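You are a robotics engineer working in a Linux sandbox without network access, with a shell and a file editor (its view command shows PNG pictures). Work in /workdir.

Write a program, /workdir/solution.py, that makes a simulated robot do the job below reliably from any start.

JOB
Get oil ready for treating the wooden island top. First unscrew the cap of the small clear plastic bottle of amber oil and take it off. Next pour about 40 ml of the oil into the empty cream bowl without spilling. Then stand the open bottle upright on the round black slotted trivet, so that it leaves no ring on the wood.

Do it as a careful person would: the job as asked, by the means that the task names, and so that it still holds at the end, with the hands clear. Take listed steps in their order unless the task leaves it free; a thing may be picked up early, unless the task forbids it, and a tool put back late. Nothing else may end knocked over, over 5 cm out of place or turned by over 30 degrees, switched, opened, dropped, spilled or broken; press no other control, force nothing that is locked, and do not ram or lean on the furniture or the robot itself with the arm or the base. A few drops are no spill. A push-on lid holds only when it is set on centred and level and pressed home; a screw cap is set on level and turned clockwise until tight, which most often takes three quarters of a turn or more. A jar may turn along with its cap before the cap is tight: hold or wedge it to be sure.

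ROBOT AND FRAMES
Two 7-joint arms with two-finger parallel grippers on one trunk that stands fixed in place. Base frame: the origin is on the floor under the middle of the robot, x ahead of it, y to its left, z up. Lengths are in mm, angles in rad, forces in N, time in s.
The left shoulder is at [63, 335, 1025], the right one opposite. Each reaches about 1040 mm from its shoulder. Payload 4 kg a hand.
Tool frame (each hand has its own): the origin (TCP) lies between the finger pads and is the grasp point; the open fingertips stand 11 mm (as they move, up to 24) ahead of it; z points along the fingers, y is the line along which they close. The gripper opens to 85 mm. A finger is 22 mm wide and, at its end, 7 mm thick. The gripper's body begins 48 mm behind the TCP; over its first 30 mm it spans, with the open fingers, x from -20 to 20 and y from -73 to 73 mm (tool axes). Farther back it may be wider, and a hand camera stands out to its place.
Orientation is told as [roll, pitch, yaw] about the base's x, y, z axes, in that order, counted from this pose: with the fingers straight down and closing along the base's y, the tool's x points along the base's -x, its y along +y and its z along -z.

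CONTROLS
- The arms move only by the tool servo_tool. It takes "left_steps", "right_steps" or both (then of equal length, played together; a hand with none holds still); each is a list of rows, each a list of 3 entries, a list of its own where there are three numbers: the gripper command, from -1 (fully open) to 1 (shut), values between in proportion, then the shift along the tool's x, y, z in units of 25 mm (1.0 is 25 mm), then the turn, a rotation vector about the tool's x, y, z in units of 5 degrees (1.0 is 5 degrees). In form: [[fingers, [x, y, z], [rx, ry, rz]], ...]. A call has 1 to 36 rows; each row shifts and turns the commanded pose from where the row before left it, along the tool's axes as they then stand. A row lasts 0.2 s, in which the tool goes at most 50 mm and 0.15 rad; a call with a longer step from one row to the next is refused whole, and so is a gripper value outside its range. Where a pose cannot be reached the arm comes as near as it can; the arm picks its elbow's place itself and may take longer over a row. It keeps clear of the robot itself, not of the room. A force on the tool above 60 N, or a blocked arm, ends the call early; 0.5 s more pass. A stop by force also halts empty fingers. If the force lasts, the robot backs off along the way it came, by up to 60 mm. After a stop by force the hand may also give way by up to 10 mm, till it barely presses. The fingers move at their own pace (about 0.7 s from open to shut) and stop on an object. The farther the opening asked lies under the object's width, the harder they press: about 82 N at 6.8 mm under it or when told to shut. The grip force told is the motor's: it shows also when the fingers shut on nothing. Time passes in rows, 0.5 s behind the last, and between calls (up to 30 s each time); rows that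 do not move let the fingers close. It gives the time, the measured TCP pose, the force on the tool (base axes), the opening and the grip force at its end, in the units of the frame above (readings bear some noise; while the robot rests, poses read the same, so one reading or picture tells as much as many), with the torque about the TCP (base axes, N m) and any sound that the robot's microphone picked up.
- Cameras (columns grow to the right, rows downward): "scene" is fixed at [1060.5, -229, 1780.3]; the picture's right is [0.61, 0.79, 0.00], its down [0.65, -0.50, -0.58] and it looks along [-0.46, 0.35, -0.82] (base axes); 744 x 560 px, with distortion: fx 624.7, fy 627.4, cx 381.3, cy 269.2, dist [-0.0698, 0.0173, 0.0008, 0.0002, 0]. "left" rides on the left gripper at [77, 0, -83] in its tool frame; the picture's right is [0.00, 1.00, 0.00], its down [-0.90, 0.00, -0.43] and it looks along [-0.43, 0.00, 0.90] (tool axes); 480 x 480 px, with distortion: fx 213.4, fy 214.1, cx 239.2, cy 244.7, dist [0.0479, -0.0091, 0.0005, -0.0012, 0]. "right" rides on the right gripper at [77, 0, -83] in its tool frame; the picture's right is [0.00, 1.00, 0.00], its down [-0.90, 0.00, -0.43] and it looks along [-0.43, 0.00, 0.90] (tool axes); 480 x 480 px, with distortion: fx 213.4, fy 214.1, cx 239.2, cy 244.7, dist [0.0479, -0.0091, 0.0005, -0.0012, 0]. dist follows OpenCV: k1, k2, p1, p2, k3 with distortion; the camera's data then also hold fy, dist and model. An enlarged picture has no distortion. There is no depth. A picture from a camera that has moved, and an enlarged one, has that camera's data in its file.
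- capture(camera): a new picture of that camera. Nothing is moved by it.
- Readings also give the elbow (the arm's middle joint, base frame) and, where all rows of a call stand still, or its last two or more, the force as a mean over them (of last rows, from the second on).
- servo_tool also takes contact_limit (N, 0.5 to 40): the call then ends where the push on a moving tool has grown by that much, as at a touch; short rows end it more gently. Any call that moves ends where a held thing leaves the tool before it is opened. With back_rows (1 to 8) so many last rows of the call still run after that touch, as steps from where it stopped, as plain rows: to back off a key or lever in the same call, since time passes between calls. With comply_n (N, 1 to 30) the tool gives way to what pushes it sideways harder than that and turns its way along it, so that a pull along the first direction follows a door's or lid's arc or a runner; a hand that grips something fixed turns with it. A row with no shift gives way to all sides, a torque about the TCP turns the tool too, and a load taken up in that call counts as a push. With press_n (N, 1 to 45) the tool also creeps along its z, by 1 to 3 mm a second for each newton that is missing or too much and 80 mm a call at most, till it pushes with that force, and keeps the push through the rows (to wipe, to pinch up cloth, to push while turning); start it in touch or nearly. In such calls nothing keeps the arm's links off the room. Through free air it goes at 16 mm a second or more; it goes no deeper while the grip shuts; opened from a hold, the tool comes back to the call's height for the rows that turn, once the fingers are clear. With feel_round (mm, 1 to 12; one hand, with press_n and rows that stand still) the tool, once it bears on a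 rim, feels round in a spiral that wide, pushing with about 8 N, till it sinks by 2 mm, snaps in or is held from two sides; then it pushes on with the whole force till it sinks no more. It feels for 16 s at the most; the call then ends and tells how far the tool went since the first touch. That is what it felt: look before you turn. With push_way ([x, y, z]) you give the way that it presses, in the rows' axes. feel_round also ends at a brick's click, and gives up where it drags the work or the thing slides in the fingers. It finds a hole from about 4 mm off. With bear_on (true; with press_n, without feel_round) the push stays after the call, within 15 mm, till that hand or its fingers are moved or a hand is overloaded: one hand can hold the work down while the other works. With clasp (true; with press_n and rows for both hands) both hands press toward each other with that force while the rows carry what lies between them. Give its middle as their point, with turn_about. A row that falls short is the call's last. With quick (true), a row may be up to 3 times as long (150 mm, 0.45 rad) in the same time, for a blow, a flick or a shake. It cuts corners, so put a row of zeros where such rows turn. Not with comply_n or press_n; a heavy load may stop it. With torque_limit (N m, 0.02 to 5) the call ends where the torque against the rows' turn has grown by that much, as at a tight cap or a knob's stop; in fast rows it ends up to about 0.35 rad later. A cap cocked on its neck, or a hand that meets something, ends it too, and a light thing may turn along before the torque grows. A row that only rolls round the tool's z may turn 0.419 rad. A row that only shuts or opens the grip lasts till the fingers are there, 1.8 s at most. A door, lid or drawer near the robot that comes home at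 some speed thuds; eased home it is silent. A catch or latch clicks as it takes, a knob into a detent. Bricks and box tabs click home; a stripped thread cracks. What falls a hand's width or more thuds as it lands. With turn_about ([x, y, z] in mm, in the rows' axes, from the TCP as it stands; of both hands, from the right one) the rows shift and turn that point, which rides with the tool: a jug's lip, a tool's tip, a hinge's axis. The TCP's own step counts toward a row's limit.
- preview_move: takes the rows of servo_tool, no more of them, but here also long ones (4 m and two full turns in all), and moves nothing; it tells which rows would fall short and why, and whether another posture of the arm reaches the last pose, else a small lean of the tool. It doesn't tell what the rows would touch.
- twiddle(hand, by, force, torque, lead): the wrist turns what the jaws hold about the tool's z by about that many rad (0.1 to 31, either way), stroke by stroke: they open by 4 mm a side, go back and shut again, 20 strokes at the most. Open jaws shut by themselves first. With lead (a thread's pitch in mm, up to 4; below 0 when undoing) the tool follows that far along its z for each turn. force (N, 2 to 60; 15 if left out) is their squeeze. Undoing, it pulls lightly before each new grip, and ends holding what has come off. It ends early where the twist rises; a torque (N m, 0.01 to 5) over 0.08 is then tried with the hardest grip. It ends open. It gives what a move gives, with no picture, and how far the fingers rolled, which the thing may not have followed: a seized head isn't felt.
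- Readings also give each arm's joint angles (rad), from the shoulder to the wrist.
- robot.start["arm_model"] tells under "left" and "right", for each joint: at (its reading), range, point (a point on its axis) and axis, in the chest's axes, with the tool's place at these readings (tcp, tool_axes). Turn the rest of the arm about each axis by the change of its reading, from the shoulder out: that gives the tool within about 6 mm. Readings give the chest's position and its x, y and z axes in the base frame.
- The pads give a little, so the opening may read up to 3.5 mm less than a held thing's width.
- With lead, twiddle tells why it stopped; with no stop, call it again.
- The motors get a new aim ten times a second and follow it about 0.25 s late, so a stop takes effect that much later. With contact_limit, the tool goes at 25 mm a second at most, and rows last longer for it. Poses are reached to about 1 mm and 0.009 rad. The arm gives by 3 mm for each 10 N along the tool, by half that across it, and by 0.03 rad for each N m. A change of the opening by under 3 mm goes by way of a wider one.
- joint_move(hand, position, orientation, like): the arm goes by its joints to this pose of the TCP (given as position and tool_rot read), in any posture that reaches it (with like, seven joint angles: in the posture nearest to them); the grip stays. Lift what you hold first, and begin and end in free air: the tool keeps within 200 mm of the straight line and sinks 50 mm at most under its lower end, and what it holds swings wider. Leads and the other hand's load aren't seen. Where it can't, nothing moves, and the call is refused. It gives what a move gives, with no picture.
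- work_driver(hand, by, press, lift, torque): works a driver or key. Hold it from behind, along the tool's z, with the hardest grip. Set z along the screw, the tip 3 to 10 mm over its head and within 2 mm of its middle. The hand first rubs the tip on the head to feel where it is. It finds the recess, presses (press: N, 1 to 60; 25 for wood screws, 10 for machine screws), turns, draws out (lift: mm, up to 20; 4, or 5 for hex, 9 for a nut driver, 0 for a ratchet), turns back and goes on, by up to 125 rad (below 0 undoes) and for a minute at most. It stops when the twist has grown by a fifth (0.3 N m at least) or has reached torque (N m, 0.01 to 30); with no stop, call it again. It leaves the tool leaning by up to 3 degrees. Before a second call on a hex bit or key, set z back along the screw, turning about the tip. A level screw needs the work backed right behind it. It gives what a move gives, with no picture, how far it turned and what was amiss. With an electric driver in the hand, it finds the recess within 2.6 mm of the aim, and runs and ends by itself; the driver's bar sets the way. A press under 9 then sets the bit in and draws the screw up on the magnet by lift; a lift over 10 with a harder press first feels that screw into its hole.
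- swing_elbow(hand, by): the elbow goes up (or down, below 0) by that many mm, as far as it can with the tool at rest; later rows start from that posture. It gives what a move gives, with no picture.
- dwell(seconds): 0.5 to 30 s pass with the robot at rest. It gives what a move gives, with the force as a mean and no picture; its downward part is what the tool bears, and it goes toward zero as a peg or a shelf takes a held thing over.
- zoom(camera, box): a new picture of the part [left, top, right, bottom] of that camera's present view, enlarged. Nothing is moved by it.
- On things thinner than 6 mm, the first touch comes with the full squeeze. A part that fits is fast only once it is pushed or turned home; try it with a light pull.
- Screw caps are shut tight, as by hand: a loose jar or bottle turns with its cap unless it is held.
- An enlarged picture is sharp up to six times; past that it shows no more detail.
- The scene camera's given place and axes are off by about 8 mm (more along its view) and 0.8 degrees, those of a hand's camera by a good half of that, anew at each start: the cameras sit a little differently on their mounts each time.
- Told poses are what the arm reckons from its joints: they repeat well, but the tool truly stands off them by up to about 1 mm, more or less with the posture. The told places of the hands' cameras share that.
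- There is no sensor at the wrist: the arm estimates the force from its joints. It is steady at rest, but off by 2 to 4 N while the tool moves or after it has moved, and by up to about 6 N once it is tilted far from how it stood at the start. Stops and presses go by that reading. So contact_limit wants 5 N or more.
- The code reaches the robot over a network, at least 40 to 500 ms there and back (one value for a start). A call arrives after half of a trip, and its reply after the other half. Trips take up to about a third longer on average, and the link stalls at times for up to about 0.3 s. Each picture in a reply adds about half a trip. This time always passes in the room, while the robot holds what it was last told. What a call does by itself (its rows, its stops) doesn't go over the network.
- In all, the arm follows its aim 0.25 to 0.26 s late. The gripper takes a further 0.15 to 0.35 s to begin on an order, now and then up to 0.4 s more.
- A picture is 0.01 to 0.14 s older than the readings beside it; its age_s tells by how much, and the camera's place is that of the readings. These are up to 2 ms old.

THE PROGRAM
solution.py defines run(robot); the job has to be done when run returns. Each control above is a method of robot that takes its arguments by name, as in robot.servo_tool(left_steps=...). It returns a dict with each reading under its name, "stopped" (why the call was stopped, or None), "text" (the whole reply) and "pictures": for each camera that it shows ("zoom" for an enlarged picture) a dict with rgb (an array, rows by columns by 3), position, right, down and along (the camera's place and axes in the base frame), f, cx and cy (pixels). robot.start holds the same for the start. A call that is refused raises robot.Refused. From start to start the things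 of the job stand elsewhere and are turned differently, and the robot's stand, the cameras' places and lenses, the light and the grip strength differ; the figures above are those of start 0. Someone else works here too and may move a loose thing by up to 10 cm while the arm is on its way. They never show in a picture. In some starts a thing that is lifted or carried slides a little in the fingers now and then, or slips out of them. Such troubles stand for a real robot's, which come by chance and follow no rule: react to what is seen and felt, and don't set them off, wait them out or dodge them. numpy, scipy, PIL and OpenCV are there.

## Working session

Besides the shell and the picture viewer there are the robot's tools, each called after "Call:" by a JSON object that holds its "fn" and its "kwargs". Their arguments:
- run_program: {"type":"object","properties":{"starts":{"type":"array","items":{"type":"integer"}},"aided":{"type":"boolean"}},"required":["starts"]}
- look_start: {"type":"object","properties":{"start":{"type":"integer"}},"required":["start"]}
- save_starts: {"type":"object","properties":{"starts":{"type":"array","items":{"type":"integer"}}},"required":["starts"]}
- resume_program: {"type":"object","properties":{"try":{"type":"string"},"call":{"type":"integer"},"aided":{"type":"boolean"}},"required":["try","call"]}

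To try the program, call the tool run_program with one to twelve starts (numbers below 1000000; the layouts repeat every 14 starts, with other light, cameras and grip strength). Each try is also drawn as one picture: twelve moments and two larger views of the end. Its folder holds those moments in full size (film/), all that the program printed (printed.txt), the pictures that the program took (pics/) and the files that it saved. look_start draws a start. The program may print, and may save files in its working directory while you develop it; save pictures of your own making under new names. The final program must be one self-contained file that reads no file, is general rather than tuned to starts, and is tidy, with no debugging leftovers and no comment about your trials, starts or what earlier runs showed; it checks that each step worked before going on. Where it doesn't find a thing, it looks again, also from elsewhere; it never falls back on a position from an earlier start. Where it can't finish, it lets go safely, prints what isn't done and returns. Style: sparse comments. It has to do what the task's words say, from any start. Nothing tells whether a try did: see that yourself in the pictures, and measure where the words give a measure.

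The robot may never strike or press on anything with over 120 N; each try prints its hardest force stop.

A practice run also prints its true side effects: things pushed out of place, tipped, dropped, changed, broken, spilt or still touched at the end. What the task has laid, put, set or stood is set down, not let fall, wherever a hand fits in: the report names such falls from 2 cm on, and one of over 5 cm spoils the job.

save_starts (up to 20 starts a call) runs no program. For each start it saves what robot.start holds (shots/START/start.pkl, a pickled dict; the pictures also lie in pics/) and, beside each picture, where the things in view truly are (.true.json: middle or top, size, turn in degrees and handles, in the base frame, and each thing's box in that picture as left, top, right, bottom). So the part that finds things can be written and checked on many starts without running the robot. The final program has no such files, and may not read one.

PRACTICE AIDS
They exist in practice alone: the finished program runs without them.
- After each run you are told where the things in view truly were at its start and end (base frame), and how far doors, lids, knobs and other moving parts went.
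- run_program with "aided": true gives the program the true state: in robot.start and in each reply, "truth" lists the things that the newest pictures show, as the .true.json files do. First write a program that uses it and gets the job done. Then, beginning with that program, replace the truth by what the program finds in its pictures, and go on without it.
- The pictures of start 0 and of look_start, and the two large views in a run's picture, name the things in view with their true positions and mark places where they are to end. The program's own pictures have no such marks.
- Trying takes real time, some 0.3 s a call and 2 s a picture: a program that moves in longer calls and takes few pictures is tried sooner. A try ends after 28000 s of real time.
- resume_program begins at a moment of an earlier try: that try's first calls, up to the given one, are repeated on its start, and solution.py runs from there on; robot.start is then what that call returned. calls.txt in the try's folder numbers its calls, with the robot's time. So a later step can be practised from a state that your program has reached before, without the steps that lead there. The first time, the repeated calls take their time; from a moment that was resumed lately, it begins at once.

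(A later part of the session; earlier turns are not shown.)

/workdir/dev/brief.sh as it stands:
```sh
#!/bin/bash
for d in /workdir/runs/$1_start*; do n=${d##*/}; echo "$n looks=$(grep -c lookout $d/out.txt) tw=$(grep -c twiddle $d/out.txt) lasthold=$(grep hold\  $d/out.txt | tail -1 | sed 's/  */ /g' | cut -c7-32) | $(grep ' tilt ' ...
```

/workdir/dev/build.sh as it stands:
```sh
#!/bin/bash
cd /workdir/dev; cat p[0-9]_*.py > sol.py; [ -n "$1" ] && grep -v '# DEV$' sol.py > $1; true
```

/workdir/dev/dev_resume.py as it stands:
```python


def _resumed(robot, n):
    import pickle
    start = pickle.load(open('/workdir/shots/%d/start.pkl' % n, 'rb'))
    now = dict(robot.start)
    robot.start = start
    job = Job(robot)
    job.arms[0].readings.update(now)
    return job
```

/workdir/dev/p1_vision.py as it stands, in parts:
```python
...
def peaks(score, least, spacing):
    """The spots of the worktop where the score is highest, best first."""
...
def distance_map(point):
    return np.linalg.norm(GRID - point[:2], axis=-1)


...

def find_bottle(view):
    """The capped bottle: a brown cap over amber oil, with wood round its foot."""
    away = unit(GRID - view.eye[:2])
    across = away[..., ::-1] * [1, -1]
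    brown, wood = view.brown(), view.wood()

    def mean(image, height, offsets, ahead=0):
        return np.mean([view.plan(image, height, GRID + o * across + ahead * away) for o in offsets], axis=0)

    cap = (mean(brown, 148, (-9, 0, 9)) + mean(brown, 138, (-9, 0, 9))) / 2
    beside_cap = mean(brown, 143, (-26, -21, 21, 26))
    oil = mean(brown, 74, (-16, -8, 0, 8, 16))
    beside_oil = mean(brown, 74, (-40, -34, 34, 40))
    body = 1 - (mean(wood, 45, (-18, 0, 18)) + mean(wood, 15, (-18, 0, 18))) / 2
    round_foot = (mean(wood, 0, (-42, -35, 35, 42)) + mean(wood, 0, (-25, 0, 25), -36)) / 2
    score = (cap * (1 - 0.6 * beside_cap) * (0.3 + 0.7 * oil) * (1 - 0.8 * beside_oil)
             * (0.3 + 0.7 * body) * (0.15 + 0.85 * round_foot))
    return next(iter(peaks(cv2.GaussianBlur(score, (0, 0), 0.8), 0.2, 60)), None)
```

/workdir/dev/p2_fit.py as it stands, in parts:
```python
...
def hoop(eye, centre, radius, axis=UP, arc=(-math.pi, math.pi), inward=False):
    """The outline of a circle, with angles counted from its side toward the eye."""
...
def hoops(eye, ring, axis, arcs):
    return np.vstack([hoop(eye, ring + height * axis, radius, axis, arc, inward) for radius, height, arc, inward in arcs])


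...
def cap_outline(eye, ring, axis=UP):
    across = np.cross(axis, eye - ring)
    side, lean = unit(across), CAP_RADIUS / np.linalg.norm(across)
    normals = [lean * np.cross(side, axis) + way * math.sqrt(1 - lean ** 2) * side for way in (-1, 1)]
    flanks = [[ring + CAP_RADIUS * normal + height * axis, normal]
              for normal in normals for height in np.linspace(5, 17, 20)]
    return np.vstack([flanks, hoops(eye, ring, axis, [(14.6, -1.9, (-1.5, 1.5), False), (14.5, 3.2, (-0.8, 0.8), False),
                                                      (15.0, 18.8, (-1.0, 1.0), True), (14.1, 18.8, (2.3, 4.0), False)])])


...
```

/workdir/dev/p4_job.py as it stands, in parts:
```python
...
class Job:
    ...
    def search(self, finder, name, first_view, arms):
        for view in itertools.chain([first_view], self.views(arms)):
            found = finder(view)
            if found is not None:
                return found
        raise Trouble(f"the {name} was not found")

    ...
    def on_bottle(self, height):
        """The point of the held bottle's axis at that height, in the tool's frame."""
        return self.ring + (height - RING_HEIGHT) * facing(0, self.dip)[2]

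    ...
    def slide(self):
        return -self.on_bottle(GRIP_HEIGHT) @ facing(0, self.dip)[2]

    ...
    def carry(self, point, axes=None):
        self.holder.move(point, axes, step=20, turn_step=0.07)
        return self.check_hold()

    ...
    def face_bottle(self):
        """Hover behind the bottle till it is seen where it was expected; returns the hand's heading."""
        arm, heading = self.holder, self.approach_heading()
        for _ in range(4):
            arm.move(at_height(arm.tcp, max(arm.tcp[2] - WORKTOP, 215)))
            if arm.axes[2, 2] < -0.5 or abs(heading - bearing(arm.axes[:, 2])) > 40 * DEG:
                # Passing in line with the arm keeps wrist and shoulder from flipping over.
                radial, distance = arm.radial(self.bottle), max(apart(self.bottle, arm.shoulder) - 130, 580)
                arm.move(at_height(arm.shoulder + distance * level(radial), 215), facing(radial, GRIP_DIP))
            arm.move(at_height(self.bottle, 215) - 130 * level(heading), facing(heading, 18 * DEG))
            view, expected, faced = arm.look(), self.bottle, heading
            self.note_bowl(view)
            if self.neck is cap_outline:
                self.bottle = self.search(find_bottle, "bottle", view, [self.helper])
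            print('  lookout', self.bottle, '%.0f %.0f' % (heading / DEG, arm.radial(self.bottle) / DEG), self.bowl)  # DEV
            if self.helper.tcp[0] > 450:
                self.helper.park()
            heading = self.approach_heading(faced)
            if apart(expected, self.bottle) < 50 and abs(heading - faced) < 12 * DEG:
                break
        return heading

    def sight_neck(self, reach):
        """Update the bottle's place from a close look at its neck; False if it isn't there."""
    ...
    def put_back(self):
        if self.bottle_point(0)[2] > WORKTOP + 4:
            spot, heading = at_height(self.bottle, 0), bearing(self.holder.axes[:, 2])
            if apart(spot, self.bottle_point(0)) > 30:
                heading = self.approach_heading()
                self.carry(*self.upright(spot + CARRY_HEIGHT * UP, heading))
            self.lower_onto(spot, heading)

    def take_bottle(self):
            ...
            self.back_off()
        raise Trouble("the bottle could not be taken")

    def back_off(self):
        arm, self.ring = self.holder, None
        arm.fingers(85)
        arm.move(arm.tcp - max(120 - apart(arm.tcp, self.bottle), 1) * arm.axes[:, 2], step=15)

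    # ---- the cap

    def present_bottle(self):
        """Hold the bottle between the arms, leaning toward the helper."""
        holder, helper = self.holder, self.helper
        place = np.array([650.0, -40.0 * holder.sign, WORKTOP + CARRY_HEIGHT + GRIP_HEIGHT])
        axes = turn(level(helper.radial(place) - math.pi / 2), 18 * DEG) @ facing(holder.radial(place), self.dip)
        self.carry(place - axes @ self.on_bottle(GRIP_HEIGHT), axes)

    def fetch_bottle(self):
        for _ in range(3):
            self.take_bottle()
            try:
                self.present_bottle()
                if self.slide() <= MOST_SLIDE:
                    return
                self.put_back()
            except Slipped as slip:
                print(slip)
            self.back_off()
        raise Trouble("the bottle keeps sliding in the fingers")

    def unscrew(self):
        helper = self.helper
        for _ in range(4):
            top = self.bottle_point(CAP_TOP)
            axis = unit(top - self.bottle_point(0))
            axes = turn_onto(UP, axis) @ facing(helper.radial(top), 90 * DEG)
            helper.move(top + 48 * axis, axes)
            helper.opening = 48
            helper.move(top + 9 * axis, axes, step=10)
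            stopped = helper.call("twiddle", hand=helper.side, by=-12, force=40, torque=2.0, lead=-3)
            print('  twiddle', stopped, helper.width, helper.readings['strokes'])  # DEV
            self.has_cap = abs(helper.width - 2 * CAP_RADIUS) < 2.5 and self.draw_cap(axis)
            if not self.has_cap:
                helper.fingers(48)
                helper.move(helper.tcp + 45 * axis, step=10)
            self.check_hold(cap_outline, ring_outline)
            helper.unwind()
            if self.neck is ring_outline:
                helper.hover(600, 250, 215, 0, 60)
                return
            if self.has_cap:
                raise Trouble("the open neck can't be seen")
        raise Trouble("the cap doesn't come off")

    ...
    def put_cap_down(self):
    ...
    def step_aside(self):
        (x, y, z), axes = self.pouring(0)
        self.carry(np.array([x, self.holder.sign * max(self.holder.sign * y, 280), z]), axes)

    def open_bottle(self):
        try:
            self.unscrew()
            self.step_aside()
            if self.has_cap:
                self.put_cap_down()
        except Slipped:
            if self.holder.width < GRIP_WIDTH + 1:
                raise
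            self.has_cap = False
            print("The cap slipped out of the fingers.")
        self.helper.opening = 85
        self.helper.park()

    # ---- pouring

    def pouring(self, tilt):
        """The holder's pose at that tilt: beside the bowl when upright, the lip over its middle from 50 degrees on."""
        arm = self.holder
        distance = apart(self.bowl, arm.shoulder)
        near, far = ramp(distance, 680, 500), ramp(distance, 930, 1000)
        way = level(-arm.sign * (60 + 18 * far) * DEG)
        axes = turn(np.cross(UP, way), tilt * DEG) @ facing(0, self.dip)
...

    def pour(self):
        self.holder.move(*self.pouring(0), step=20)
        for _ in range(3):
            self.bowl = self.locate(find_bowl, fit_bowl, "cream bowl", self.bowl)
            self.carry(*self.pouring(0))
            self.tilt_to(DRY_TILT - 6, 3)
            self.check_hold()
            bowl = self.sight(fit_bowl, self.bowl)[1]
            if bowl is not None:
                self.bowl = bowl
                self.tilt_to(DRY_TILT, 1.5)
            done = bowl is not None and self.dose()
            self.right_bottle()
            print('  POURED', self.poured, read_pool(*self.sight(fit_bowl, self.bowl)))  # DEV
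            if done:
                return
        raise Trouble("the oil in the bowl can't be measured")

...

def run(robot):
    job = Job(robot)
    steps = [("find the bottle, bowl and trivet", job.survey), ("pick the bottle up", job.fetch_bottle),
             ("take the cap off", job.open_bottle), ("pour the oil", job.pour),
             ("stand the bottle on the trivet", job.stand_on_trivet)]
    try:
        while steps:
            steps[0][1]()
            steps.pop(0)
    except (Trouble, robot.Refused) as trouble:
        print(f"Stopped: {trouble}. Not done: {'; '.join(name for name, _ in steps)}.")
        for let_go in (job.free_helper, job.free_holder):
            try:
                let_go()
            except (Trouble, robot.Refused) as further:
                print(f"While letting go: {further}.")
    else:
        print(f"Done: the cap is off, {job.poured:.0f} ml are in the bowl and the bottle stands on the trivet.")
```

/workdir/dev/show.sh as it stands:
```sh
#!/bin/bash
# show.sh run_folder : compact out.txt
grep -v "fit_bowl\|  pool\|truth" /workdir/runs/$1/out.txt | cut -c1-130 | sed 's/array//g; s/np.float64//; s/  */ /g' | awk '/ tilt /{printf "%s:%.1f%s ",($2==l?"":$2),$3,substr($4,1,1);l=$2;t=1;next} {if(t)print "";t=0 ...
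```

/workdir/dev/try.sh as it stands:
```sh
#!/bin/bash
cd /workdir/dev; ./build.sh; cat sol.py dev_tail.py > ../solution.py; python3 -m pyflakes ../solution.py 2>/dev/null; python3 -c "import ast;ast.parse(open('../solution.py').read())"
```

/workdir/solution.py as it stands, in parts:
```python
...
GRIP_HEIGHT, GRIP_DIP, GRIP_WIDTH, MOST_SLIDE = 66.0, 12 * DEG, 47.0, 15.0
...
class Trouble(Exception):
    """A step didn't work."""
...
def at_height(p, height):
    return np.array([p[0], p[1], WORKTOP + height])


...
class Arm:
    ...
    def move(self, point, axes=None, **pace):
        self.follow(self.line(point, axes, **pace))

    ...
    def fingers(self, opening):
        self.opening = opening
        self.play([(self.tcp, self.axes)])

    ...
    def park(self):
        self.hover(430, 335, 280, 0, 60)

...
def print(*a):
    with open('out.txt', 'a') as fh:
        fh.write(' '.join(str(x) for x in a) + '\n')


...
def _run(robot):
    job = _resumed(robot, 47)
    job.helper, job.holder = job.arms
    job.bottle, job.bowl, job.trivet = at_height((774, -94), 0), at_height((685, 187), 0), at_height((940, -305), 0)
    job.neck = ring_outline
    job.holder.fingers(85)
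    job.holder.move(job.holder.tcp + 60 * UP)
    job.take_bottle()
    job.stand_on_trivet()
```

```bash
cd /workdir/dev
python3 - <<'EOF'
s=open('p1_vision.py').read()
s=s.replace('''def find_bottle(view):
    """The capped bottle: a brown cap over amber oil, with wood round its foot."""''','''def find_bottle(view, near=None):
    """The capped bottle: a brown cap over amber oil, with wood round its foot."""''')
s=s.replace('''    return next(iter(peaks(cv2.GaussianBlur(score, (0, 0), 0.8), 0.2, 60)), None)''','''    if near is not None:
        score *= distance_map(near) < 170
    return next(iter(peaks(cv2.GaussianBlur(score, (0, 0), 0.8), 0.2, 60)), None)''')
open('p1_vision.py','w').write(s)

s=open('p4_job.py').read()
s=s.replace('''                self.bottle = self.search(find_bottle, "bottle", view, [self.helper])
''','''                self.bottle = self.search(lambda v: find_bottle(v, self.bottle), "bottle", view, [self.helper])
            else:
                self.sight_neck(48)
''')
old=s[s.index("    def fetch_bottle(self):"):s.index("    def unscrew(self):")]
s=s.replace(old,'')
s=s.replace('''    # ---- the cap

''','''    def regrip(self):
        self.put_back()
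        self.back_off()
        self.take_bottle()

    def holding(self, step):
        """Do a step with the bottle in hand; where it slips out, take it again and start the step anew."""
        for _ in range(3):
            try:
                return step()
            except Slipped as slip:
                print(f"Taking the bottle again: {slip}.")
            self.bottle = at_height(self.holder.tcp, 0)
            self.back_off()
            self.helper.park()
            self.take_bottle()
        raise Trouble("the bottle keeps slipping out")

    # ---- the cap

''')
s=s.replace('''        self.carry(place - axes @ self.on_bottle(GRIP_HEIGHT), axes)
''','''        self.carry(place - axes @ self.on_bottle(GRIP_HEIGHT), axes)
''')
old=s[s.index("    def open_bottle(self):"):s.index("    # ---- pouring")]
new='''    def open_bottle(self):
        if self.neck is cap_outline:
            self.present_bottle()
            if self.slide() > MOST_SLIDE:
                self.regrip()
                self.present_bottle()
            self.unscrew()
        self.step_aside()
        try:
            if self.has_cap:
                self.put_cap_down()
        except Slipped:
            self.has_cap = False
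            print("The cap slipped out of the fingers.")
        self.helper.opening = 85
        self.helper.park()

'''
s=s.replace(old,new)
s=s.replace('''    def pour(self):
        self.holder.move(*self.pouring(0), step=20)
''','''    def pour(self):
        if self.slide() > MOST_SLIDE + 7:
            self.regrip()
        self.holder.move(*self.pouring(0), step=20)
''')
old=s[s.index("def run(robot):"):]
new='''def run(robot):
    job = Job(robot)
    steps = [("find the bottle, bowl and trivet", job.survey),
             ("pick the bottle up", job.take_bottle),
             ("take the cap off", lambda: job.holding(job.open_bottle)),
             ("pour the oil", lambda: job.holding(job.pour)),
             ("stand the bottle on the trivet", lambda: job.holding(job.stand_on_trivet))]
    try:
        while steps:
            steps[0][1]()
            steps.pop(0)
    except (Trouble, robot.Refused) as trouble:
        print(f"Stopped: {trouble}. Not done: {'; '.join(name for name, _ in steps)}.")
        for let_go in (job.free_helper, job.free_holder):
            try:
                let_go()
            except (Trouble, robot.Refused) as further:
                print(f"While letting go: {further}.")
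    else:
        print(f"Done: the cap is off, {job.poured:.0f} ml are in the bowl and the bottle stands on the trivet.")
'''
s=s.replace(old,new)
open('p4_job.py','w').write(s)
s=open('kin.py').read()
s=s.replace("job.fetch_bottle","job.take_bottle")
open('kin.py','w').write(s)
EOF
./build.sh ../solution.py; python3 kin.py | cut -c1-20,100- | tr '\n' ' '; grep -n DEV ../solution.py; wc ../solution.py; awk 'length>120' ../solution.py
```

```text
0 l [0.8 0.4 1.1 0.5 1 l [0.5 0.4 1.  0.7 2 l [0.6 0.2 1.  0.7 3 l [0.8 0.4 1.3 0.9 4 l [0.6 0.6 0.9 1.1 5 r [0.6 0.4 1.2 0.8 6 l [0.6 0.4 1.5 0.9 7 l [0.6 0.3 1.2 0.6 8 l [0.9 0.4 1.3 0.8 9 l [1.  0.5 1.7 0.9 10 l [1.1 0.4 1.4 0. 11 l [1.  0.6 1.  1. 12 l [0.7 0.3 1.1 0. 13 l [0.7 0.5 1.4 1.  1057  5463 47263 ../solution.py
    return np.vstack([hoop(eye, ring + height * axis, radius, axis, arc, inward) for radius, height, arc, inward in arcs])
                                                      (15.0, 18.8, (-1.0, 1.0), True), (14.1, 18.8, (2.3, 4.0), False)])])
```

```bash
cd /workdir/dev; python3 - <<'EOF'
s=open('p2_fit.py').read()
s=s.replace('''    return np.vstack([hoop(eye, ring + height * axis, radius, axis, arc, inward) for radius, height, arc, inward in arcs])''','''    return np.vstack([hoop(eye, ring + height * axis, radius, axis, arc, inward)
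                      for radius, height, arc, inward in arcs])''')
s=s.replace('''    return np.vstack([flanks, hoops(eye, ring, axis, [(14.6, -1.9, (-1.5, 1.5), False), (14.5, 3.2, (-0.8, 0.8), False),
                                                      (15.0, 18.8, (-1.0, 1.0), True), (14.1, 18.8, (2.3, 4.0), False)])])''','''    arcs = [(14.6, -1.9, (-1.5, 1.5), False), (14.5, 3.2, (-0.8, 0.8), False),
            (15.0, 18.8, (-1.0, 1.0), True), (14.1, 18.8, (2.3, 4.0), False)]
    return np.vstack([flanks, hoops(eye, ring, axis, arcs)])''')
open('p2_fit.py','w').write(s)
EOF
./try.sh
```

```text
(no output)
```

Call:
{"fn": "run_program", "kwargs": {"starts": [100,101,102,103,104,105,106,107,108,109,110,111]}}

```text
start 100: the program ran to its end; ended at 217 s after 110 calls; force stops 0; side effects: none; picture: runs/019_start100/film.png
truly, at the start (base frame, mm): block oil bottle middle [865.0, -81.0, 989.0], turned 175.0 degrees; prep bowl middle [758.0, 234.0, 949.0], turned 123.0 degrees; trivet top [836.0, -236.0, 933.0], turned -16.0 degrees
truly, at the end (base frame, mm): block oil bottle middle [839.0, -235.0, 1007.0], turned 163.0 degrees; prep bowl middle [758.0, 234.0, 949.0], turned 123.0 degrees; trivet top [836.0, -236.0, 933.0], turned -16.0 degrees; lid middle [684.0, -112.0, 923.0], turned -19.0 degrees; trivet middle [836.0, -236.0, 924.0], turned -16.0 degrees; wooden spoon middle [680.0, -399.0, 923.0], turned 92.0 degrees; turner middle [710.0, -621.0, 1063.0], turned 90.0 degrees; slotted spoon middle [689.0, -638.0, 1061.0], turned 97.0 degrees; wooden spatula middle [734.0, -647.0, 1051.0], turned 78.0 degrees; kitchen scale middle [900.0, -469.0, 924.0], turned 90.0 degrees; utensil crock middle [710.0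, -679.0, 988.0], turned 0.0 degrees; egg middle [1014.0, 22.0, 943.0], turned -132.0 degrees; egg bowl middle [1010.0, 41.0, 949.0], turned 0.0 degrees; kitchen scale tare button middle [986.0, -414.0, 934.0], slid to -0.0 (shut 0.0, open 2.0); egg middle [1014.0, 65.0, 944.0], turned -160.0 degrees
truly, parts that move: gadget drawer slides from 0 (shut) to 470 (open) mm: 0 at the start, 0 to 0 on the way, 0 at the end; kitchen scale tare button slides from 0 (shut) to 2 (open) mm: -0 at the start, -0 to -0 on the way, -0 at the end

start 101: the program ran to its end; ended at 204 s after 102 calls; force stops 0; side effects: none; picture: runs/019_start101/film.png
truly, at the start (base frame, mm): block oil bottle middle [653.0, 59.0, 989.0], turned 127.0 degrees; prep bowl middle [807.0, 292.0, 949.0], turned 112.0 degrees; trivet top [864.0, -102.0, 933.0], turned -43.0 degrees; lid middle [653.0, 59.0, 1058.0], turned 127.0 degrees
truly, at the end (base frame, mm): block oil bottle middle [867.0, -100.0, 1007.0], turned 144.0 degrees; prep bowl middle [807.0, 292.0, 949.0], turned 112.0 degrees; trivet top [864.0, -102.0, 933.0], turned -43.0 degrees; lid middle [679.0, -100.0, 923.0], turned -45.0 degrees; trivet middle [864.0, -102.0, 924.0], turned -43.0 degrees; wooden spoon middle [768.0, -430.0, 923.0], turned 92.0 degrees; gadget drawer middle [806.0, 96.0, 769.0], slid to 0.0 (shut 0.0, open 470.0); egg bowl middle [1098.0, 10.0, 949.0], turned 0.0 degrees; egg middle [1102.0, -9.0, 943.0], turned -132.0 degrees; egg middle [1102.0, 34.0, 944.0], turned -160.0 degrees; turner middle [798.0, -652.0, 1063.0], turned 90.0 degrees; slotted spoon middle [777.0, -669.0, 1061.0], turned 97.0 degrees; wooden spatula middle [822.0, -678.0, 1051.0], turned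 78.0 degrees
truly, parts that move: gadget drawer slides from 0 (shut) to 470 (open) mm: 0 at the start, 0 to 0 on the way, 0 at the end; kitchen scale tare button slides from 0 (shut) to 2 (open) mm: -0 at the start, -0 to -0 on the way, -0 at the end

start 102: the program ran to its end; ended at 293 s after 138 calls; force stops 0; side effects: none; picture: runs/019_start102/film.png
truly, at the start (base frame, mm): block oil bottle middle [752.0, -106.0, 989.0], turned 88.0 degrees; prep bowl middle [930.0, 343.0, 949.0], turned 67.0 degrees; trivet top [945.0, -219.0, 933.0], turned 169.0 degrees; lid middle [752.0, -106.0, 1058.0], turned 88.0 degrees
truly, at the end (base frame, mm): block oil bottle middle [748.0, -111.0, 989.0], turned 99.0 degrees; prep bowl middle [930.0, 343.0, 949.0], turned 67.0 degrees; trivet top [945.0, -219.0, 933.0], turned 169.0 degrees; lid middle [699.0, -168.0, 923.0], turned -104.0 degrees; wooden spoon middle [774.0, -430.0, 923.0], turned 92.0 degrees; trivet middle [945.0, -219.0, 924.0], turned 169.0 degrees; turner middle [804.0, -652.0, 1063.0], turned 90.0 degrees; slotted spoon middle [783.0, -669.0, 1061.0], turned 97.0 degrees; wooden spatula middle [828.0, -678.0, 1051.0], turned 78.0 degrees; kitchen scale middle [994.0, -500.0, 924.0], turned 90.0 degrees; kitchen scale tare button middle [1080.0, -445.0, 934.0], slid to -0.0 (shut 0.0, open 2.0); utensil crock middle [804.0, -710.0, 988.0], turned 0.0 degrees; egg middle [1108.0, -9.0, 943.0], turned -132.0 degrees; egg bowl middle [1104.0, 10.0, 949.0], turned 0.0 degrees; egg middle [1108.0, 34.0, 944.0], turned -160.0 degrees
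truly, parts that move: gadget drawer slides from 0 (shut) to 470 (open) mm: 0 at the start, 0 to 0 on the way, 0 at the end; cloth drawer slides from 0 (shut) to 470 (open) mm: 0 at the start, 0 to 0 on the way, 0 at the end; kitchen scale tare button slides from 0 (shut) to 2 (open) mm: -0 at the start, -0 to -0 on the way, -0 at the end

start 103: the program ran to its end; ended at 233 s after 116 calls; force stops 0; side effects: none; picture: runs/019_start103/film.png
truly, at the start (base frame, mm): block oil bottle middle [758.0, -54.0, 989.0], turned 84.0 degrees; prep bowl middle [685.0, 187.0, 949.0], turned 126.0 degrees; trivet top [940.0, -305.0, 933.0], turned -179.0 degrees
truly, at the end (base frame, mm): block oil bottle middle [942.0, -304.0, 1007.0], turned 63.0 degrees; prep bowl middle [685.0, 187.0, 949.0], turned 126.0 degrees; trivet top [940.0, -305.0, 933.0], turned -179.0 degrees; wooden spoon middle [739.0, -430.0, 923.0], turned 92.0 degrees; trivet middle [940.0, -305.0, 924.0], turned -179.0 degrees; kitchen scale middle [959.0, -500.0, 924.0], turned 90.0 degrees; egg middle [1073.0, -9.0, 943.0], turned -132.0 degrees; egg bowl middle [1069.0, 10.0, 949.0], turned 0.0 degrees; kitchen scale tare button middle [1045.0, -445.0, 934.0], slid to -0.0 (shut 0.0, open 2.0); egg middle [1073.0, 34.0, 944.0], turned -160.0 degrees; turner middle [769.0, -652.0, 1063.0], turned 90.0 degrees; wooden spatula middle [793.0, -678.0, 1051.0], turned 78.0 degrees; slotted spoon middle [748.0, -669.0, 1061.0], turned 97.0 degrees; utensil crock middle [769.0, -710.0, 988.0], turned 0.0 degrees
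truly, parts that move: gadget drawer slides from 0 (shut) to 470 (open) mm: 0 at the start, 0 to 0 on the way, 0 at the end; kitchen scale tare button slides from 0 (shut) to 2 (open) mm: -0 at the start, -0 to -0 on the way, -0 at the end; cloth drawer slides from 0 (shut) to 470 (open) mm: 0 at the start, 0 to 0 on the way, 0 at the end

start 104: the program ran to its end; ended at 252 s after 126 calls; force stops 0; side effects: none; picture: runs/019_start104/film.png
truly, at the start (base frame, mm): block oil bottle middle [660.0, 202.0, 989.0], turned -129.0 degrees; prep bowl middle [853.0, 378.0, 949.0], turned 57.0 degrees; trivet top [674.0, -98.0, 933.0], turned 73.0 degrees; lid middle [660.0, 202.0, 1058.0], turned -129.0 degrees; trivet middle [674.0, -98.0, 924.0], turned 73.0 degrees
truly, at the end (base frame, mm): block oil bottle middle [677.0, -102.0, 1007.0], turned -140.0 degrees; prep bowl middle [853.0, 378.0, 949.0], turned 57.0 degrees; trivet top [674.0, -98.0, 933.0], turned 73.0 degrees; trivet middle [674.0, -98.0, 924.0], turned 73.0 degrees; wooden spoon middle [639.0, -380.0, 923.0], turned 92.0 degrees; lid middle [720.0, -288.0, 923.0], turned 30.0 degrees; turner middle [669.0, -602.0, 1063.0], turned 90.0 degrees; slotted spoon middle [648.0, -619.0, 1061.0], turned 97.0 degrees
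truly, parts that move: gadget drawer slides from 0 (shut) to 470 (open) mm: 0 at the start, 0 to 0 on the way, 0 at the end; kitchen scale tare button slides from 0 (shut) to 2 (open) mm: -0 at the start, -0 to -0 on the way, -0 at the end; cloth drawer slides from 0 (shut) to 470 (open) mm: 0 at the start, 0 to 0 on the way, 0 at the end

start 105: the program ran to its end; ended at 265 s after 126 calls; force stops 0; side effects: none; picture: runs/019_start105/film.png
truly, at the start (base frame, mm): block oil bottle middle [792.0, 56.0, 989.0], turned 90.0 degrees; prep bowl middle [768.0, 413.0, 949.0], turned -23.0 degrees; trivet top [771.0, -254.0, 933.0], turned -25.0 degrees
truly, at the end (base frame, mm): block oil bottle middle [770.0, -257.0, 1007.0], turned 65.0 degrees; prep bowl middle [768.0, 413.0, 949.0], turned -23.0 degrees; trivet top [771.0, -254.0, 933.0], turned -25.0 degrees; lid middle [664.0, -96.0, 923.0], turned -110.0 degrees; trivet middle [771.0, -254.0, 924.0], turned -25.0 degrees; wooden spoon middle [605.0, -430.0, 923.0], turned 92.0 degrees; kitchen scale middle [825.0, -500.0, 924.0], turned 90.0 degrees; egg middle [939.0, -9.0, 943.0], turned -132.0 degrees; egg bowl middle [935.0, 10.0, 949.0], turned 0.0 degrees; egg middle [939.0, 34.0, 944.0], turned -160.0 degrees; utensil crock middle [635.0, -710.0, 988.0], turned 0.0 degrees; kitchen scale tare button middle [911.0, -445.0, 934.0], slid to -0.0 (shut 0.0, open 2.0)
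truly, parts that move: gadget drawer slides from 0 (shut) to 470 (open) mm: 0 at the start, 0 to 0 on the way, 0 at the end; kitchen scale tare button slides from 0 (shut) to 2 (open) mm: -0 at the start, -0 to -0 on the way, -0 at the end; utensil drawer slides from 0 (shut) to 470 (open) mm: 0 at the start, 0 to 0 on the way, 0 at the end

start 106: the program ran to its end; ended at 230 s after 110 calls; force stops 0; side effects: none; picture: runs/019_start106/film.png
truly, at the start (base frame, mm): block oil bottle middle [661.0, 11.0, 989.0], turned 48.0 degrees; prep bowl middle [793.0, 387.0, 949.0], turned 113.0 degrees; trivet top [821.0, -220.0, 933.0], turned 31.0 degrees; lid middle [661.0, 11.0, 1058.0], turned 48.0 degrees
truly, at the end (base frame, mm): block oil bottle middle [817.0, -218.0, 1007.0], turned 57.0 degrees; prep bowl middle [793.0, 387.0, 949.0], turned 113.0 degrees; trivet top [821.0, -220.0, 933.0], turned 31.0 degrees; lid middle [676.0, -93.0, 923.0], turned -126.0 degrees; trivet middle [821.0, -220.0, 924.0], turned 31.0 degrees; wooden spoon middle [646.0, -380.0, 923.0], turned 92.0 degrees; turner middle [676.0, -602.0, 1063.0], turned 90.0 degrees; slotted spoon middle [655.0, -619.0, 1061.0], turned 97.0 degrees; wooden spatula middle [700.0, -628.0, 1051.0], turned 78.0 degrees; kitchen scale middle [866.0, -450.0, 924.0], turned 90.0 degrees; utensil crock middle [676.0, -660.0, 988.0], turned 0.0 degrees; egg middle [980.0, 41.0, 943.0], turned -132.0 degrees; egg bowl middle [976.0, 60.0, 949.0], turned 0.0 degrees; kitchen scale tare button middle [952.0, -395.0, 934.0], slid to -0.0 (shut 0.0, open 2.0); egg middle [980.0, 84.0, 944.0], turned -160.0 degrees
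truly, parts that move: gadget drawer slides from 0 (shut) to 470 (open) mm: 0 at the start, 0 to 0 on the way, 0 at the end; kitchen scale tare button slides from 0 (shut) to 2 (open) mm: -0 at the start, -0 to -0 on the way, -0 at the end; cloth drawer slides from 0 (shut) to 470 (open) mm: 0 at the start, 0 to 0 on the way, 0 at the end

start 107: the program ran to its end; ended at 196 s after 100 calls; force stops 0; side effects: none; picture: runs/019_start107/film.png
truly, at the start (base frame, mm): block oil bottle middle [500.0, -2.0, 989.0], turned -169.0 degrees; prep bowl middle [746.0, 212.0, 949.0], turned 35.0 degrees; trivet top [661.0, -223.0, 933.0], turned -67.0 degrees; lid middle [500.0, -2.0, 1058.0], turned -169.0 degrees; wooden spoon middle [481.0, -430.0, 923.0], turned 92.0 degrees; trivet middle [661.0, -223.0, 924.0], turned -67.0 degrees
truly, at the end (base frame, mm): block oil bottle middle [659.0, -223.0, 1007.0], turned -141.0 degrees; prep bowl middle [746.0, 212.0, 949.0], turned 35.0 degrees; trivet top [661.0, -223.0, 933.0], turned -67.0 degrees; lid middle [623.0, -24.0, 923.0], turned 53.0 degrees; trivet middle [661.0, -223.0, 924.0], turned -67.0 degrees; wooden spoon middle [481.0, -430.0, 923.0], turned 92.0 degrees; egg middle [815.0, -9.0, 943.0], turned -132.0 degrees; egg bowl middle [811.0, 10.0, 949.0], turned 0.0 degrees; egg middle [815.0, 34.0, 944.0], turned -160.0 degrees; turner middle [511.0, -652.0, 1063.0], turned 90.0 degrees; slotted spoon middle [490.0, -669.0, 1061.0], turned 97.0 degrees; wooden spatula middle [535.0, -678.0, 1051.0], turned 78.0 degrees; kitchen scale middle [701.0, -500.0, 924.0], turned 90.0 degrees; rice cup middle [940.0, -170.0, 965.0], turned 0.0 degrees; kitchen scale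 tare button middle [787.0, -445.0, 934.0], slid to -0.0 (shut 0.0, open 2.0); utensil crock middle [511.0, -710.0, 988.0], turned 0.0 degrees
truly, parts that move: gadget drawer slides from 0 (shut) to 470 (open) mm: 0 at the start, 0 to 0 on the way, 0 at the end; kitchen scale tare button slides from 0 (shut) to 2 (open) mm: -0 at the start, -0 to -0 on the way, -0 at the end

start 108: the program ran to its end; ended at 277 s after 120 calls; force stops 0; side effects: none; picture: runs/019_start108/film.png
truly, at the start (base frame, mm): block oil bottle middle [682.0, 154.0, 989.0], turned -47.0 degrees; prep bowl middle [692.0, 314.0, 949.0], turned -48.0 degrees; trivet top [740.0, -76.0, 933.0], turned 80.0 degrees; lid middle [682.0, 154.0, 1058.0], turned -47.0 degrees
truly, at the end (base frame, mm): block oil bottle middle [741.0, -73.0, 1007.0], turned -76.0 degrees; prep bowl middle [692.0, 314.0, 949.0], turned -48.0 degrees; trivet top [740.0, -76.0, 933.0], turned 80.0 degrees; trivet middle [740.0, -76.0, 924.0], turned 80.0 degrees; wooden spoon middle [680.0, -367.0, 923.0], turned 92.0 degrees; lid middle [717.0, -329.0, 923.0], turned 80.0 degrees; gadget drawer middle [806.0, 96.0, 769.0], slid to 0.0 (shut 0.0, open 470.0); egg middle [1014.0, 54.0, 943.0], turned -132.0 degrees; egg bowl middle [1010.0, 73.0, 949.0], turned 0.0 degrees
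truly, parts that move: gadget drawer slides from 0 (shut) to 470 (open) mm: 0 at the start, 0 to 0 on the way, 0 at the end; kitchen scale tare button slides from 0 (shut) to 2 (open) mm: -0 at the start, -0 to -0 on the way, -0 at the end

start 109: the program ran to its end; ended at 223 s after 107 calls; force stops 0; side effects: none; picture: runs/019_start109/film.png
truly, at the start (base frame, mm): block oil bottle middle [634.0, -63.0, 989.0], turned 89.0 degrees; prep bowl middle [916.0, 249.0, 949.0], turned 163.0 degrees; trivet top [789.0, -28.0, 933.0], turned 83.0 degrees; lid middle [634.0, -63.0, 1058.0], turned 89.0 degrees
truly, at the end (base frame, mm): block oil bottle middle [787.0, -23.0, 1007.0], turned 109.0 degrees; prep bowl middle [916.0, 249.0, 949.0], turned 163.0 degrees; trivet top [789.0, -28.0, 933.0], turned 83.0 degrees; trivet middle [789.0, -28.0, 924.0], turned 83.0 degrees; lid middle [707.0, -200.0, 923.0], turned -97.0 degrees; wooden spoon middle [745.0, -430.0, 923.0], turned 92.0 degrees; gadget drawer middle [806.0, 96.0, 769.0], slid to 0.0 (shut 0.0, open 470.0)
truly, parts that move: gadget drawer slides from 0 (shut) to 470 (open) mm: 0 at the start, 0 to 0 on the way, 0 at the end; kitchen scale tare button slides from 0 (shut) to 2 (open) mm: -0 at the start, -0 to -0 on the way, -0 at the end; cloth drawer slides from 0 (shut) to 470 (open) mm: 0 at the start, 0 to 0 on the way, 0 at the end

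start 110: the program ran to its end; ended at 251 s after 141 calls; force stops 0; side effects: none; picture: runs/019_start110/film.png
truly, at the start (base frame, mm): block oil bottle middle [693.0, -14.0, 989.0], turned 105.0 degrees; prep bowl middle [792.0, 234.0, 949.0], turned 170.0 degrees; trivet top [778.0, -250.0, 933.0], turned -14.0 degrees; lid middle [693.0, -14.0, 1058.0], turned 105.0 degrees
truly, at the end (base frame, mm): block oil bottle middle [778.0, -254.0, 1007.0], turned 96.0 degrees; prep bowl middle [792.0, 234.0, 949.0], turned 170.0 degrees; trivet top [778.0, -250.0, 933.0], turned -14.0 degrees; lid middle [675.0, -93.0, 923.0], turned -82.0 degrees; trivet middle [778.0, -250.0, 924.0], turned -14.0 degrees; wooden spoon middle [614.0, -430.0, 923.0], turned 92.0 degrees; kitchen scale middle [834.0, -500.0, 924.0], turned 90.0 degrees; egg middle [948.0, -9.0, 943.0], turned -132.0 degrees; egg bowl middle [944.0, 10.0, 949.0], turned 0.0 degrees; egg middle [948.0, 34.0, 944.0], turned -160.0 degrees; utensil crock middle [644.0, -710.0, 988.0], turned 0.0 degrees; kitchen scale tare button middle [920.0, -445.0, 934.0], slid to -0.0 (shut 0.0, open 2.0)
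truly, parts that move: gadget drawer slides from 0 (shut) to 470 (open) mm: 0 at the start, 0 to 0 on the way, 0 at the end; kitchen scale tare button slides from 0 (shut) to 2 (open) mm: -0 at the start, -0 to -0 on the way, -0 at the end; cloth drawer slides from 0 (shut) to 470 (open) mm: 0 at the start, 0 to 0 on the way, 0 at the end

start 111: the program ran to its end; ended at 277 s after 126 calls; force stops 0; side effects: none; picture: runs/019_start111/film.png
truly, at the start (base frame, mm): block oil bottle middle [834.0, 206.0, 989.0], turned -63.0 degrees; prep bowl middle [670.0, 338.0, 949.0], turned -39.0 degrees; trivet top [780.0, -33.0, 933.0], turned 78.0 degrees; trivet middle [780.0, -33.0, 924.0], turned 78.0 degrees; wooden spoon middle [680.0, -311.0, 923.0], turned 92.0 degrees
truly, at the end (base frame, mm): block oil bottle middle [785.0, -36.0, 1007.0], turned -102.0 degrees; prep bowl middle [670.0, 338.0, 949.0], turned -39.0 degrees; trivet top [780.0, -33.0, 933.0], turned 78.0 degrees; lid middle [640.0, -60.0, 923.0], turned 71.0 degrees; trivet middle [780.0, -33.0, 924.0], turned 78.0 degrees; wooden spoon middle [680.0, -311.0, 923.0], turned 92.0 degrees; kitchen scale middle [900.0, -381.0, 924.0], turned 90.0 degrees; egg middle [1014.0, 110.0, 943.0], turned -132.0 degrees; egg bowl middle [1010.0, 129.0, 949.0], turned 0.0 degrees; gadget drawer middle [806.0, 146.0, 769.0], slid to 0.0 (shut 0.0, open 470.0); egg middle [1014.0, 153.0, 944.0], turned -160.0 degrees
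truly, parts that move: gadget drawer slides from 0 (shut) to 470 (open) mm: 0 at the start, 0 to 0 on the way, 0 at the end; kitchen scale tare button slides from 0 (shut) to 2 (open) mm: -0 at the start, -0 to -0 on the way, -0 at the end
```

```bash
cd /workdir/dev; ./brief.sh 019 | cut -c1-260; ./show.sh 019_start102 | tail -32 | cut -c1-200; grep -v 'zoom\|capture' ../runs/019_start102/log.txt | tail -22 | cut -c1-250 | sed 's/q=\[[^]]*\]//' | head -12
```

```text
019_start100 looks=1 tw=1 lasthold=[ 61.7 1.9 -12.8] 12.1 ['0 | 82.60:8.3(4) 84.83:35.0(6) 85.41:39.3(3)  | 
019_start101 looks=1 tw=1 lasthold=[ 62.7 1.2 -12.2] 12.1 ['0 | 82.76:15.6(4) 84.97:39.4(6)  | 
019_start102 looks=2 tw=1 lasthold=[ 61.9 1.7 -16.4] 13.3 ['0 | 82.72:9.1(3) 84.99:35.9(4) 85.26:37.0(3)  | the left hand lost what it held;Stopped: the left arm was stopped: stopped in row 6 (left hand): the arm was blocked; the commanded ;
019_start103 looks=1 tw=1 lasthold=[ 63.6 -0.8 -11.3] 11.6 [' | 82.34:13.2(4) 84.72:36.3(4) 85.19:36.8(3) 85.62:42.5(4)  | 
019_start104 looks=2 tw=1 lasthold=[ 59.7 -0.6 -15.5] 12.6 [' | 82.42:7.2(3) 84.55:27.0(4) 85.97:41.3(6)  | 
019_start105 looks=1 tw=1 lasthold=[ 61.9 0.8 -13.6] 12.4 ['0 | 82.67:17.9(7) 84.56:33.6(6) 85.20:34.9(3) 85.78:41.1(4)  | 
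019_start106 looks=1 tw=1 lasthold=[ 63.6 -0. -10.1] 12.8 ['0 | 82.87:21.3(5) 84.60:33.1(4) 85.46:41.0(4)  | 
019_start107 looks=1 tw=1 lasthold=[ 63.5 0.7 -12. ] 11.7 ['0 | 82.81:14.9(3) 84.77:37.9(6)  | 
019_start108 looks=1 tw=1 lasthold=[ 56. 1.4 -17.6] 14.7 ['0. | 82.84:16.5(3) 82.81:9.3(1) 82.87:16.3(1) 84.94:36.0(6) 85.43:36.8(3) 85.63:38.3(3)  | 
019_start109 looks=1 tw=1 lasthold=[ 63.3 0.1 -13.6] 12.5 ['0 | 82.60:17.3(4) 85.00:35.6(3) 85.36:40.1(3)  | 
019_start110 looks=3 tw=1 lasthold=[ 47.3 -0.2 -18.1] 11.9 [' | 82.41:8.2(3) 84.96:20.1(3) 86.88:39.1(4)  | 
019_start111 looks=2 tw=1 lasthold=[ 58.7 0.2 -17.5] 16.5 ['0 | 82.85:14.9(4) 84.65:31.9(4) 85.52:41.0(5)  | 
 hold [ 62.9 1.9 -10.6] 12.7 ['0.30', '0.88'] 53.2
 hold [ 61.7 1.3 -13.3] 12.6 ['0.75'] 53.2
 cap spot [ 700. -168. 915.] True [ 700.1 -167.2 940.5]
 found cream bowl [928. 340. 915.]
 hold [ 61.6 1.3 -12.9] 12.6 ['0.71'] 53.2
 hold [ 62.3 2.1 -14.2] 12.5 ['0.90'] 53.2
 hold [ 62.6 1.7 -14.8] 12.5 ['0.89'] 53.2
78.37:0.0F 
 hold [ 62.8 1.8 -14. ] 12.5 ['0.78'] 53.2
80.51:0.0F 
 hold [ 62.4 0.8 -15. ] 12.7 ['0.75'] 53.2
82.72:7.6T :9.6T :9.1T 
 hold [ 63.3 1.3 -14.6] 12.6 ['0.69'] 53.2
84.99:21.8T :23.4T :35.9F :35.9F 
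 hold [ 63.6 1. -14.4] 12.6 ['0.79'] 53.2
85.26:37.1F :37.0F :37.0F 
 POURED 37.01187083766869 ((37.26599186342052), np.False_)
 hold [ 62.2 1.5 -13.8] 12.6 ['0.88'] 53.2
 found trivet [ 944. -216. 915.]
 fit_trivet [ 944.8 -217.3 914.1] 0.99
 hold [ 61.4 1.8 -14.3] 12.2 ['0.93'] 53.2
 fit_trivet [ 944.4 -217.1 914.2] 0.79
 down False [ 0.7 0.3 -1.5]
Stopped: the left arm was stopped: stopped in row 6 (left hand): the arm was blocked; the commanded pose is now the measured one. 
 hold [ 61.4 1.4 -16. ] 12.6 ['0.85'] 52.4
 found trivet [ 944. -216. 915.]
 fit_trivet [ 944.6 -217. 914.1] 1.00
 hold [ 62.3 1.4 -16.5] 12.6 ['0.93'] 52.4
 fit_trivet [ 944.5 -217.2 914.1] 0.79
 down False [ 0.5 -0.6 0.6]
 hold [ 61.9 1.7 -16.4] 13.3 ['0.87'] 52.4
 down True [ 0.1 -0.2 -0.1]
106 servo_tool t=227.3 right [430.9, -335.8, 1194.0]  F=[1.2, -0.3, -0.8] w=85.2 None | []
107 servo_tool t=234.7 left [783.4, -123.9, 1077.4]  F=[-1.2, -0.5, -2.5] w=53.2 None | []
109 servo_tool t=239.3 right [771.2, -365.7, 1185.7]  F=[-1.6, -1.1, -0.3] w=85.2 None | []
112 servo_tool t=242.8 left [929.9, -205.4, 1078.8]  F=[-2.1, -0.6, -1.7] w=53.2 None | []
115 servo_tool t=246.5 left [930.0, -206.4, 1014.5]  F=[-1.8, -0.9, -2.2] w=53.2 None | []
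116 servo_tool t=248.6 left [931.0, -205.6, 999.8]  F=[-1.2, -1.2, 2.6] w=53.2 None | []
117 servo_tool t=251.1 left [930.3, -206.9, 1032.8]  F=[-2.0, -0.7, -2.3] w=53.2 stopped in row 6 (left hand): the arm was blocked; the commanded pose is now the measured one | []
118 servo_tool t=252.1 right [770.2, -366.4, 1185.7]  F=[-1.2, -1.4, -1.1] w=85.2 None | []
119 servo_tool t=253.2 right [770.2, -366.5, 1235.4]  F=[0.6, 0.2, -2.8] w=85.2 None | []
120 servo_tool t=257.2 right [430.9, -334.5, 1193.1]  F=[-0.9, -1.2, 0.3] w=85.2 None | []
121 servo_tool t=258.1 right [429.9, -335.4, 1196.0]  F=[-1.4, -0.1, -0.3] w=85.2 None | []
122 servo_tool t=262.0 left [785.6, -115.7, 1076.7]  F=[-1.3, -1.1, -2.2] w=52.4 None | []
```

```bash
cd /workdir/dev; grep -v 'zoom\|capture' ../runs/019_start102/log.txt | grep ' left ' | tail -16 | cut -c1-290 | sed 's/servo_tool//; s/the commanded pose is now the measured one//' ; echo;  grep -v 'zoom\|capture' ../runs/017_start46/log.txt | grep ' left ' | tail -7 | cut -c1-190; grep "down\|stand" ../runs/017_start46/out.txt ../runs/015_start18/out.txt; cat ../runs/019_start102/out.txt | head -24 | cut -c1-100 | grep -v "cap \["
```

```text
104  t=221.3 left [810.1, 515.9, 1082.4] q=[-0.415, 0.637, -0.112, 1.696, 0.408, -0.564, -0.239] F=[0.8, -0.9, -2.0] w=53.2 None | []
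107  t=234.7 left [783.4, -123.9, 1077.4] q=[0.485, 0.782, -0.124, 1.401, -0.065, -0.389, 0.141] F=[-1.2, -0.5, -2.5] w=53.2 None | []
112  t=242.8 left [929.9, -205.4, 1078.8] q=[0.553, 1.293, 0.056, 0.258, -0.133, 0.237, 0.084] F=[-2.1, -0.6, -1.7] w=53.2 None | []
115  t=246.5 left [930.0, -206.4, 1014.5] q=[0.548, 1.328, -0.005, 0.387, -0.129, 0.07, 0.133] F=[-1.8, -0.9, -2.2] w=53.2 None | []
116  t=248.6 left [931.0, -205.6, 999.8] q=[0.541, 1.347, -0.03, 0.398, -0.12, 0.035, 0.148] F=[-1.2, -1.2, 2.6] w=53.2 None | []
117  t=251.1 left [930.3, -206.9, 1032.8] q=[0.555, 1.332, 0.049, 0.284, -0.129, 0.206, 0.084] F=[-2.0, -0.7, -2.3] w=53.2 stopped in row 6 (left hand): the arm was blocked;  | []
122  t=262.0 left [785.6, -115.7, 1076.7] q=[0.469, 0.782, -0.131, 1.417, -0.058, -0.412, 0.138] F=[-1.3, -1.1, -2.2] w=52.4 None | []
127  t=271.1 left [931.1, -206.3, 1082.1] q=[0.552, 1.314, 0.059, 0.194, -0.122, 0.283, 0.068] F=[-2.3, -1.7, -1.9] w=52.4 None | []
130  t=274.0 left [931.6, -207.1, 1010.9] q=[0.548, 1.346, 0.005, 0.351, -0.122, 0.099, 0.124] F=[-1.2, -1.1, -1.8] w=52.4 None | []
131  t=275.9 left [931.4, -207.1, 1000.5] q=[0.543, 1.354, -0.026, 0.379, -0.119, 0.049, 0.141] F=[-0.4, -1.6, 3.4] w=52.4 None | []
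132  t=278.4 left [932.9, -207.2, 1039.5] q=[0.552, 1.356, 0.052, 0.206, -0.12, 0.264, 0.073] F=[-0.4, -0.2, -1.6] w=52.4 stopped in row 6 (left hand): the arm was blocked;  | []
133  t=282.4 left [750.0, -113.1, 1071.3] q=[0.483, 0.728, -0.136, 1.546, -0.059, -0.48, 0.14] F=[-0.2, 0.5, -1.6] w=52.4 None | []
135  t=285.6 left [748.1, -111.1, 999.7] q=[0.478, 0.838, -0.141, 1.593, -0.035, -0.621, 0.133] F=[-1.2, -1.3, -2.4] w=52.4 None | []
136  t=288.2 left [748.8, -110.9, 982.2] q=[0.473, 0.873, -0.145, 1.599, -0.024, -0.665, 0.124] F=[0.1, -1.3, 0.1] w=52.4 stopped in row 8 (left hand): the force on the tool changed by as much as was asked; the commanded pose now lies on the row's line, as far along as the tool g
137  t=289.7 left [748.7, -110.9, 982.2] q=[0.473, 0.873, -0.145, 1.599, -0.024, -0.665, 0.124] F=[0.5, -1.4, -0.1] w=85.2 None | []
138  t=292.6 left [675.1, -62.6, 1001.3] q=[0.447, 0.716, -0.161, 1.913, -0.019, -0.822, 0.113] F=[-1.6, -1.4, 0.1] w=85.2 None | []

99 servo_tool t=217.9 left [781.3, -121.0, 1077.9] q=[0.483, 0.778, -0.126, 1.422, -0.077, -0.419, 0.154] F=[-0.5, -0.7, -1.2] w=53.6 None | []
104 servo_tool t=225.6 left [927.4, -208.2, 1084.9] q=[0.557, 1.279, 0.049, 0.288, -0.141, 0.206, 0.094] F=[-0.4, -1.7, -0.6] w=53.6 None | []
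107 servo_tool t=228.3 left [928.1, -208.7, 1013.0] q=[0.546, 1.328, -0.028, 0.408, -0.127, 0.035, 0.155] F=[-0.7, -2.6, 0.5] w=53.2 None | []
108 servo_tool t=230.3 left [927.4, -208.0, 999.4] q=[0.543, 1.337, -0.042, 0.428, -0.122, 0.01, 0.162] F=[-1.0, -1.0, 2.8] w=53.2 stopped in row 7 (left hand): the force on the tool changed
110 servo_tool t=232.5 left [927.5, -208.2, 993.4] q=[0.543, 1.344, -0.047, 0.429, -0.119, 0.0, 0.164] F=[-0.9, -1.0, 2.2] w=85.2 None | []
111 servo_tool t=234.3 left [853.5, -161.4, 1013.0] q=[0.49, 1.042, -0.134, 1.079, -0.066, -0.339, 0.176] F=[-0.7, -1.4, 1.2] w=85.2 None | []
113 servo_tool t=236.2 left [801.7, -129.9, 1132.9] q=[0.492, 0.754, -0.11, 1.267, -0.108, -0.243, 0.176] F=[-0.1, -1.5, 3.1] w=85.2 None | []
../runs/017_start46/out.txt:  down True [-0.6  0.   1.7]
../runs/017_start46/out.txt:  standing [ 6.9 -6.1 -3.6] 0.84
../runs/017_start46/out.txt:Done: the cap is off, 43 ml are in the bowl and the bottle stands on the trivet.
../runs/015_start18/out.txt:  down True [ 0.5 -0.4 -0.8]
../runs/015_start18/out.txt:  standing [ 3.2 -2.  -1.9] 0.89
../runs/015_start18/out.txt:Done: the cap is off, 39 ml are in the bowl and the bottle stands on the trivet.
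holder left [ 748. -112.  915.] [924. 324. 915.] [ 940. -228.  915.] [array([-4.6, -2.6,  3.2]), arr
  lookout [ 756. -108.  915.] -33 -33 [912. 332. 915.]
  hold [ 62.6   2.  -12.4] 12.4 ['0.89'] 53.6
the left hand lost what it held
  lookout [ 748. -108.  915.] -33 -33 [912. 332. 915.]
  hold [ 63.    1.5 -12.2] 12.5 ['0.85'] 53.2
  hold [ 62.8   1.7 -12. ] 12.5 ['0.86'] 53.2
  hold [ 63.3   2.3 -10.9] 12.7 ['0.84'] 53.2
  twiddle it has come off its thread and is still held 29.6 3
  hold [ 62.9   1.9 -10.6] 12.7 ['0.30', '0.88'] 53.2
  hold [ 61.7   1.3 -13.3] 12.6 ['0.75'] 53.2
  cap spot [ 700. -168.  915.] True [ 700.1 -167.2  940.5]
  found cream bowl [928. 340. 915.]
   fit_bowl [929.6 345.1 912.9] 0.86
```

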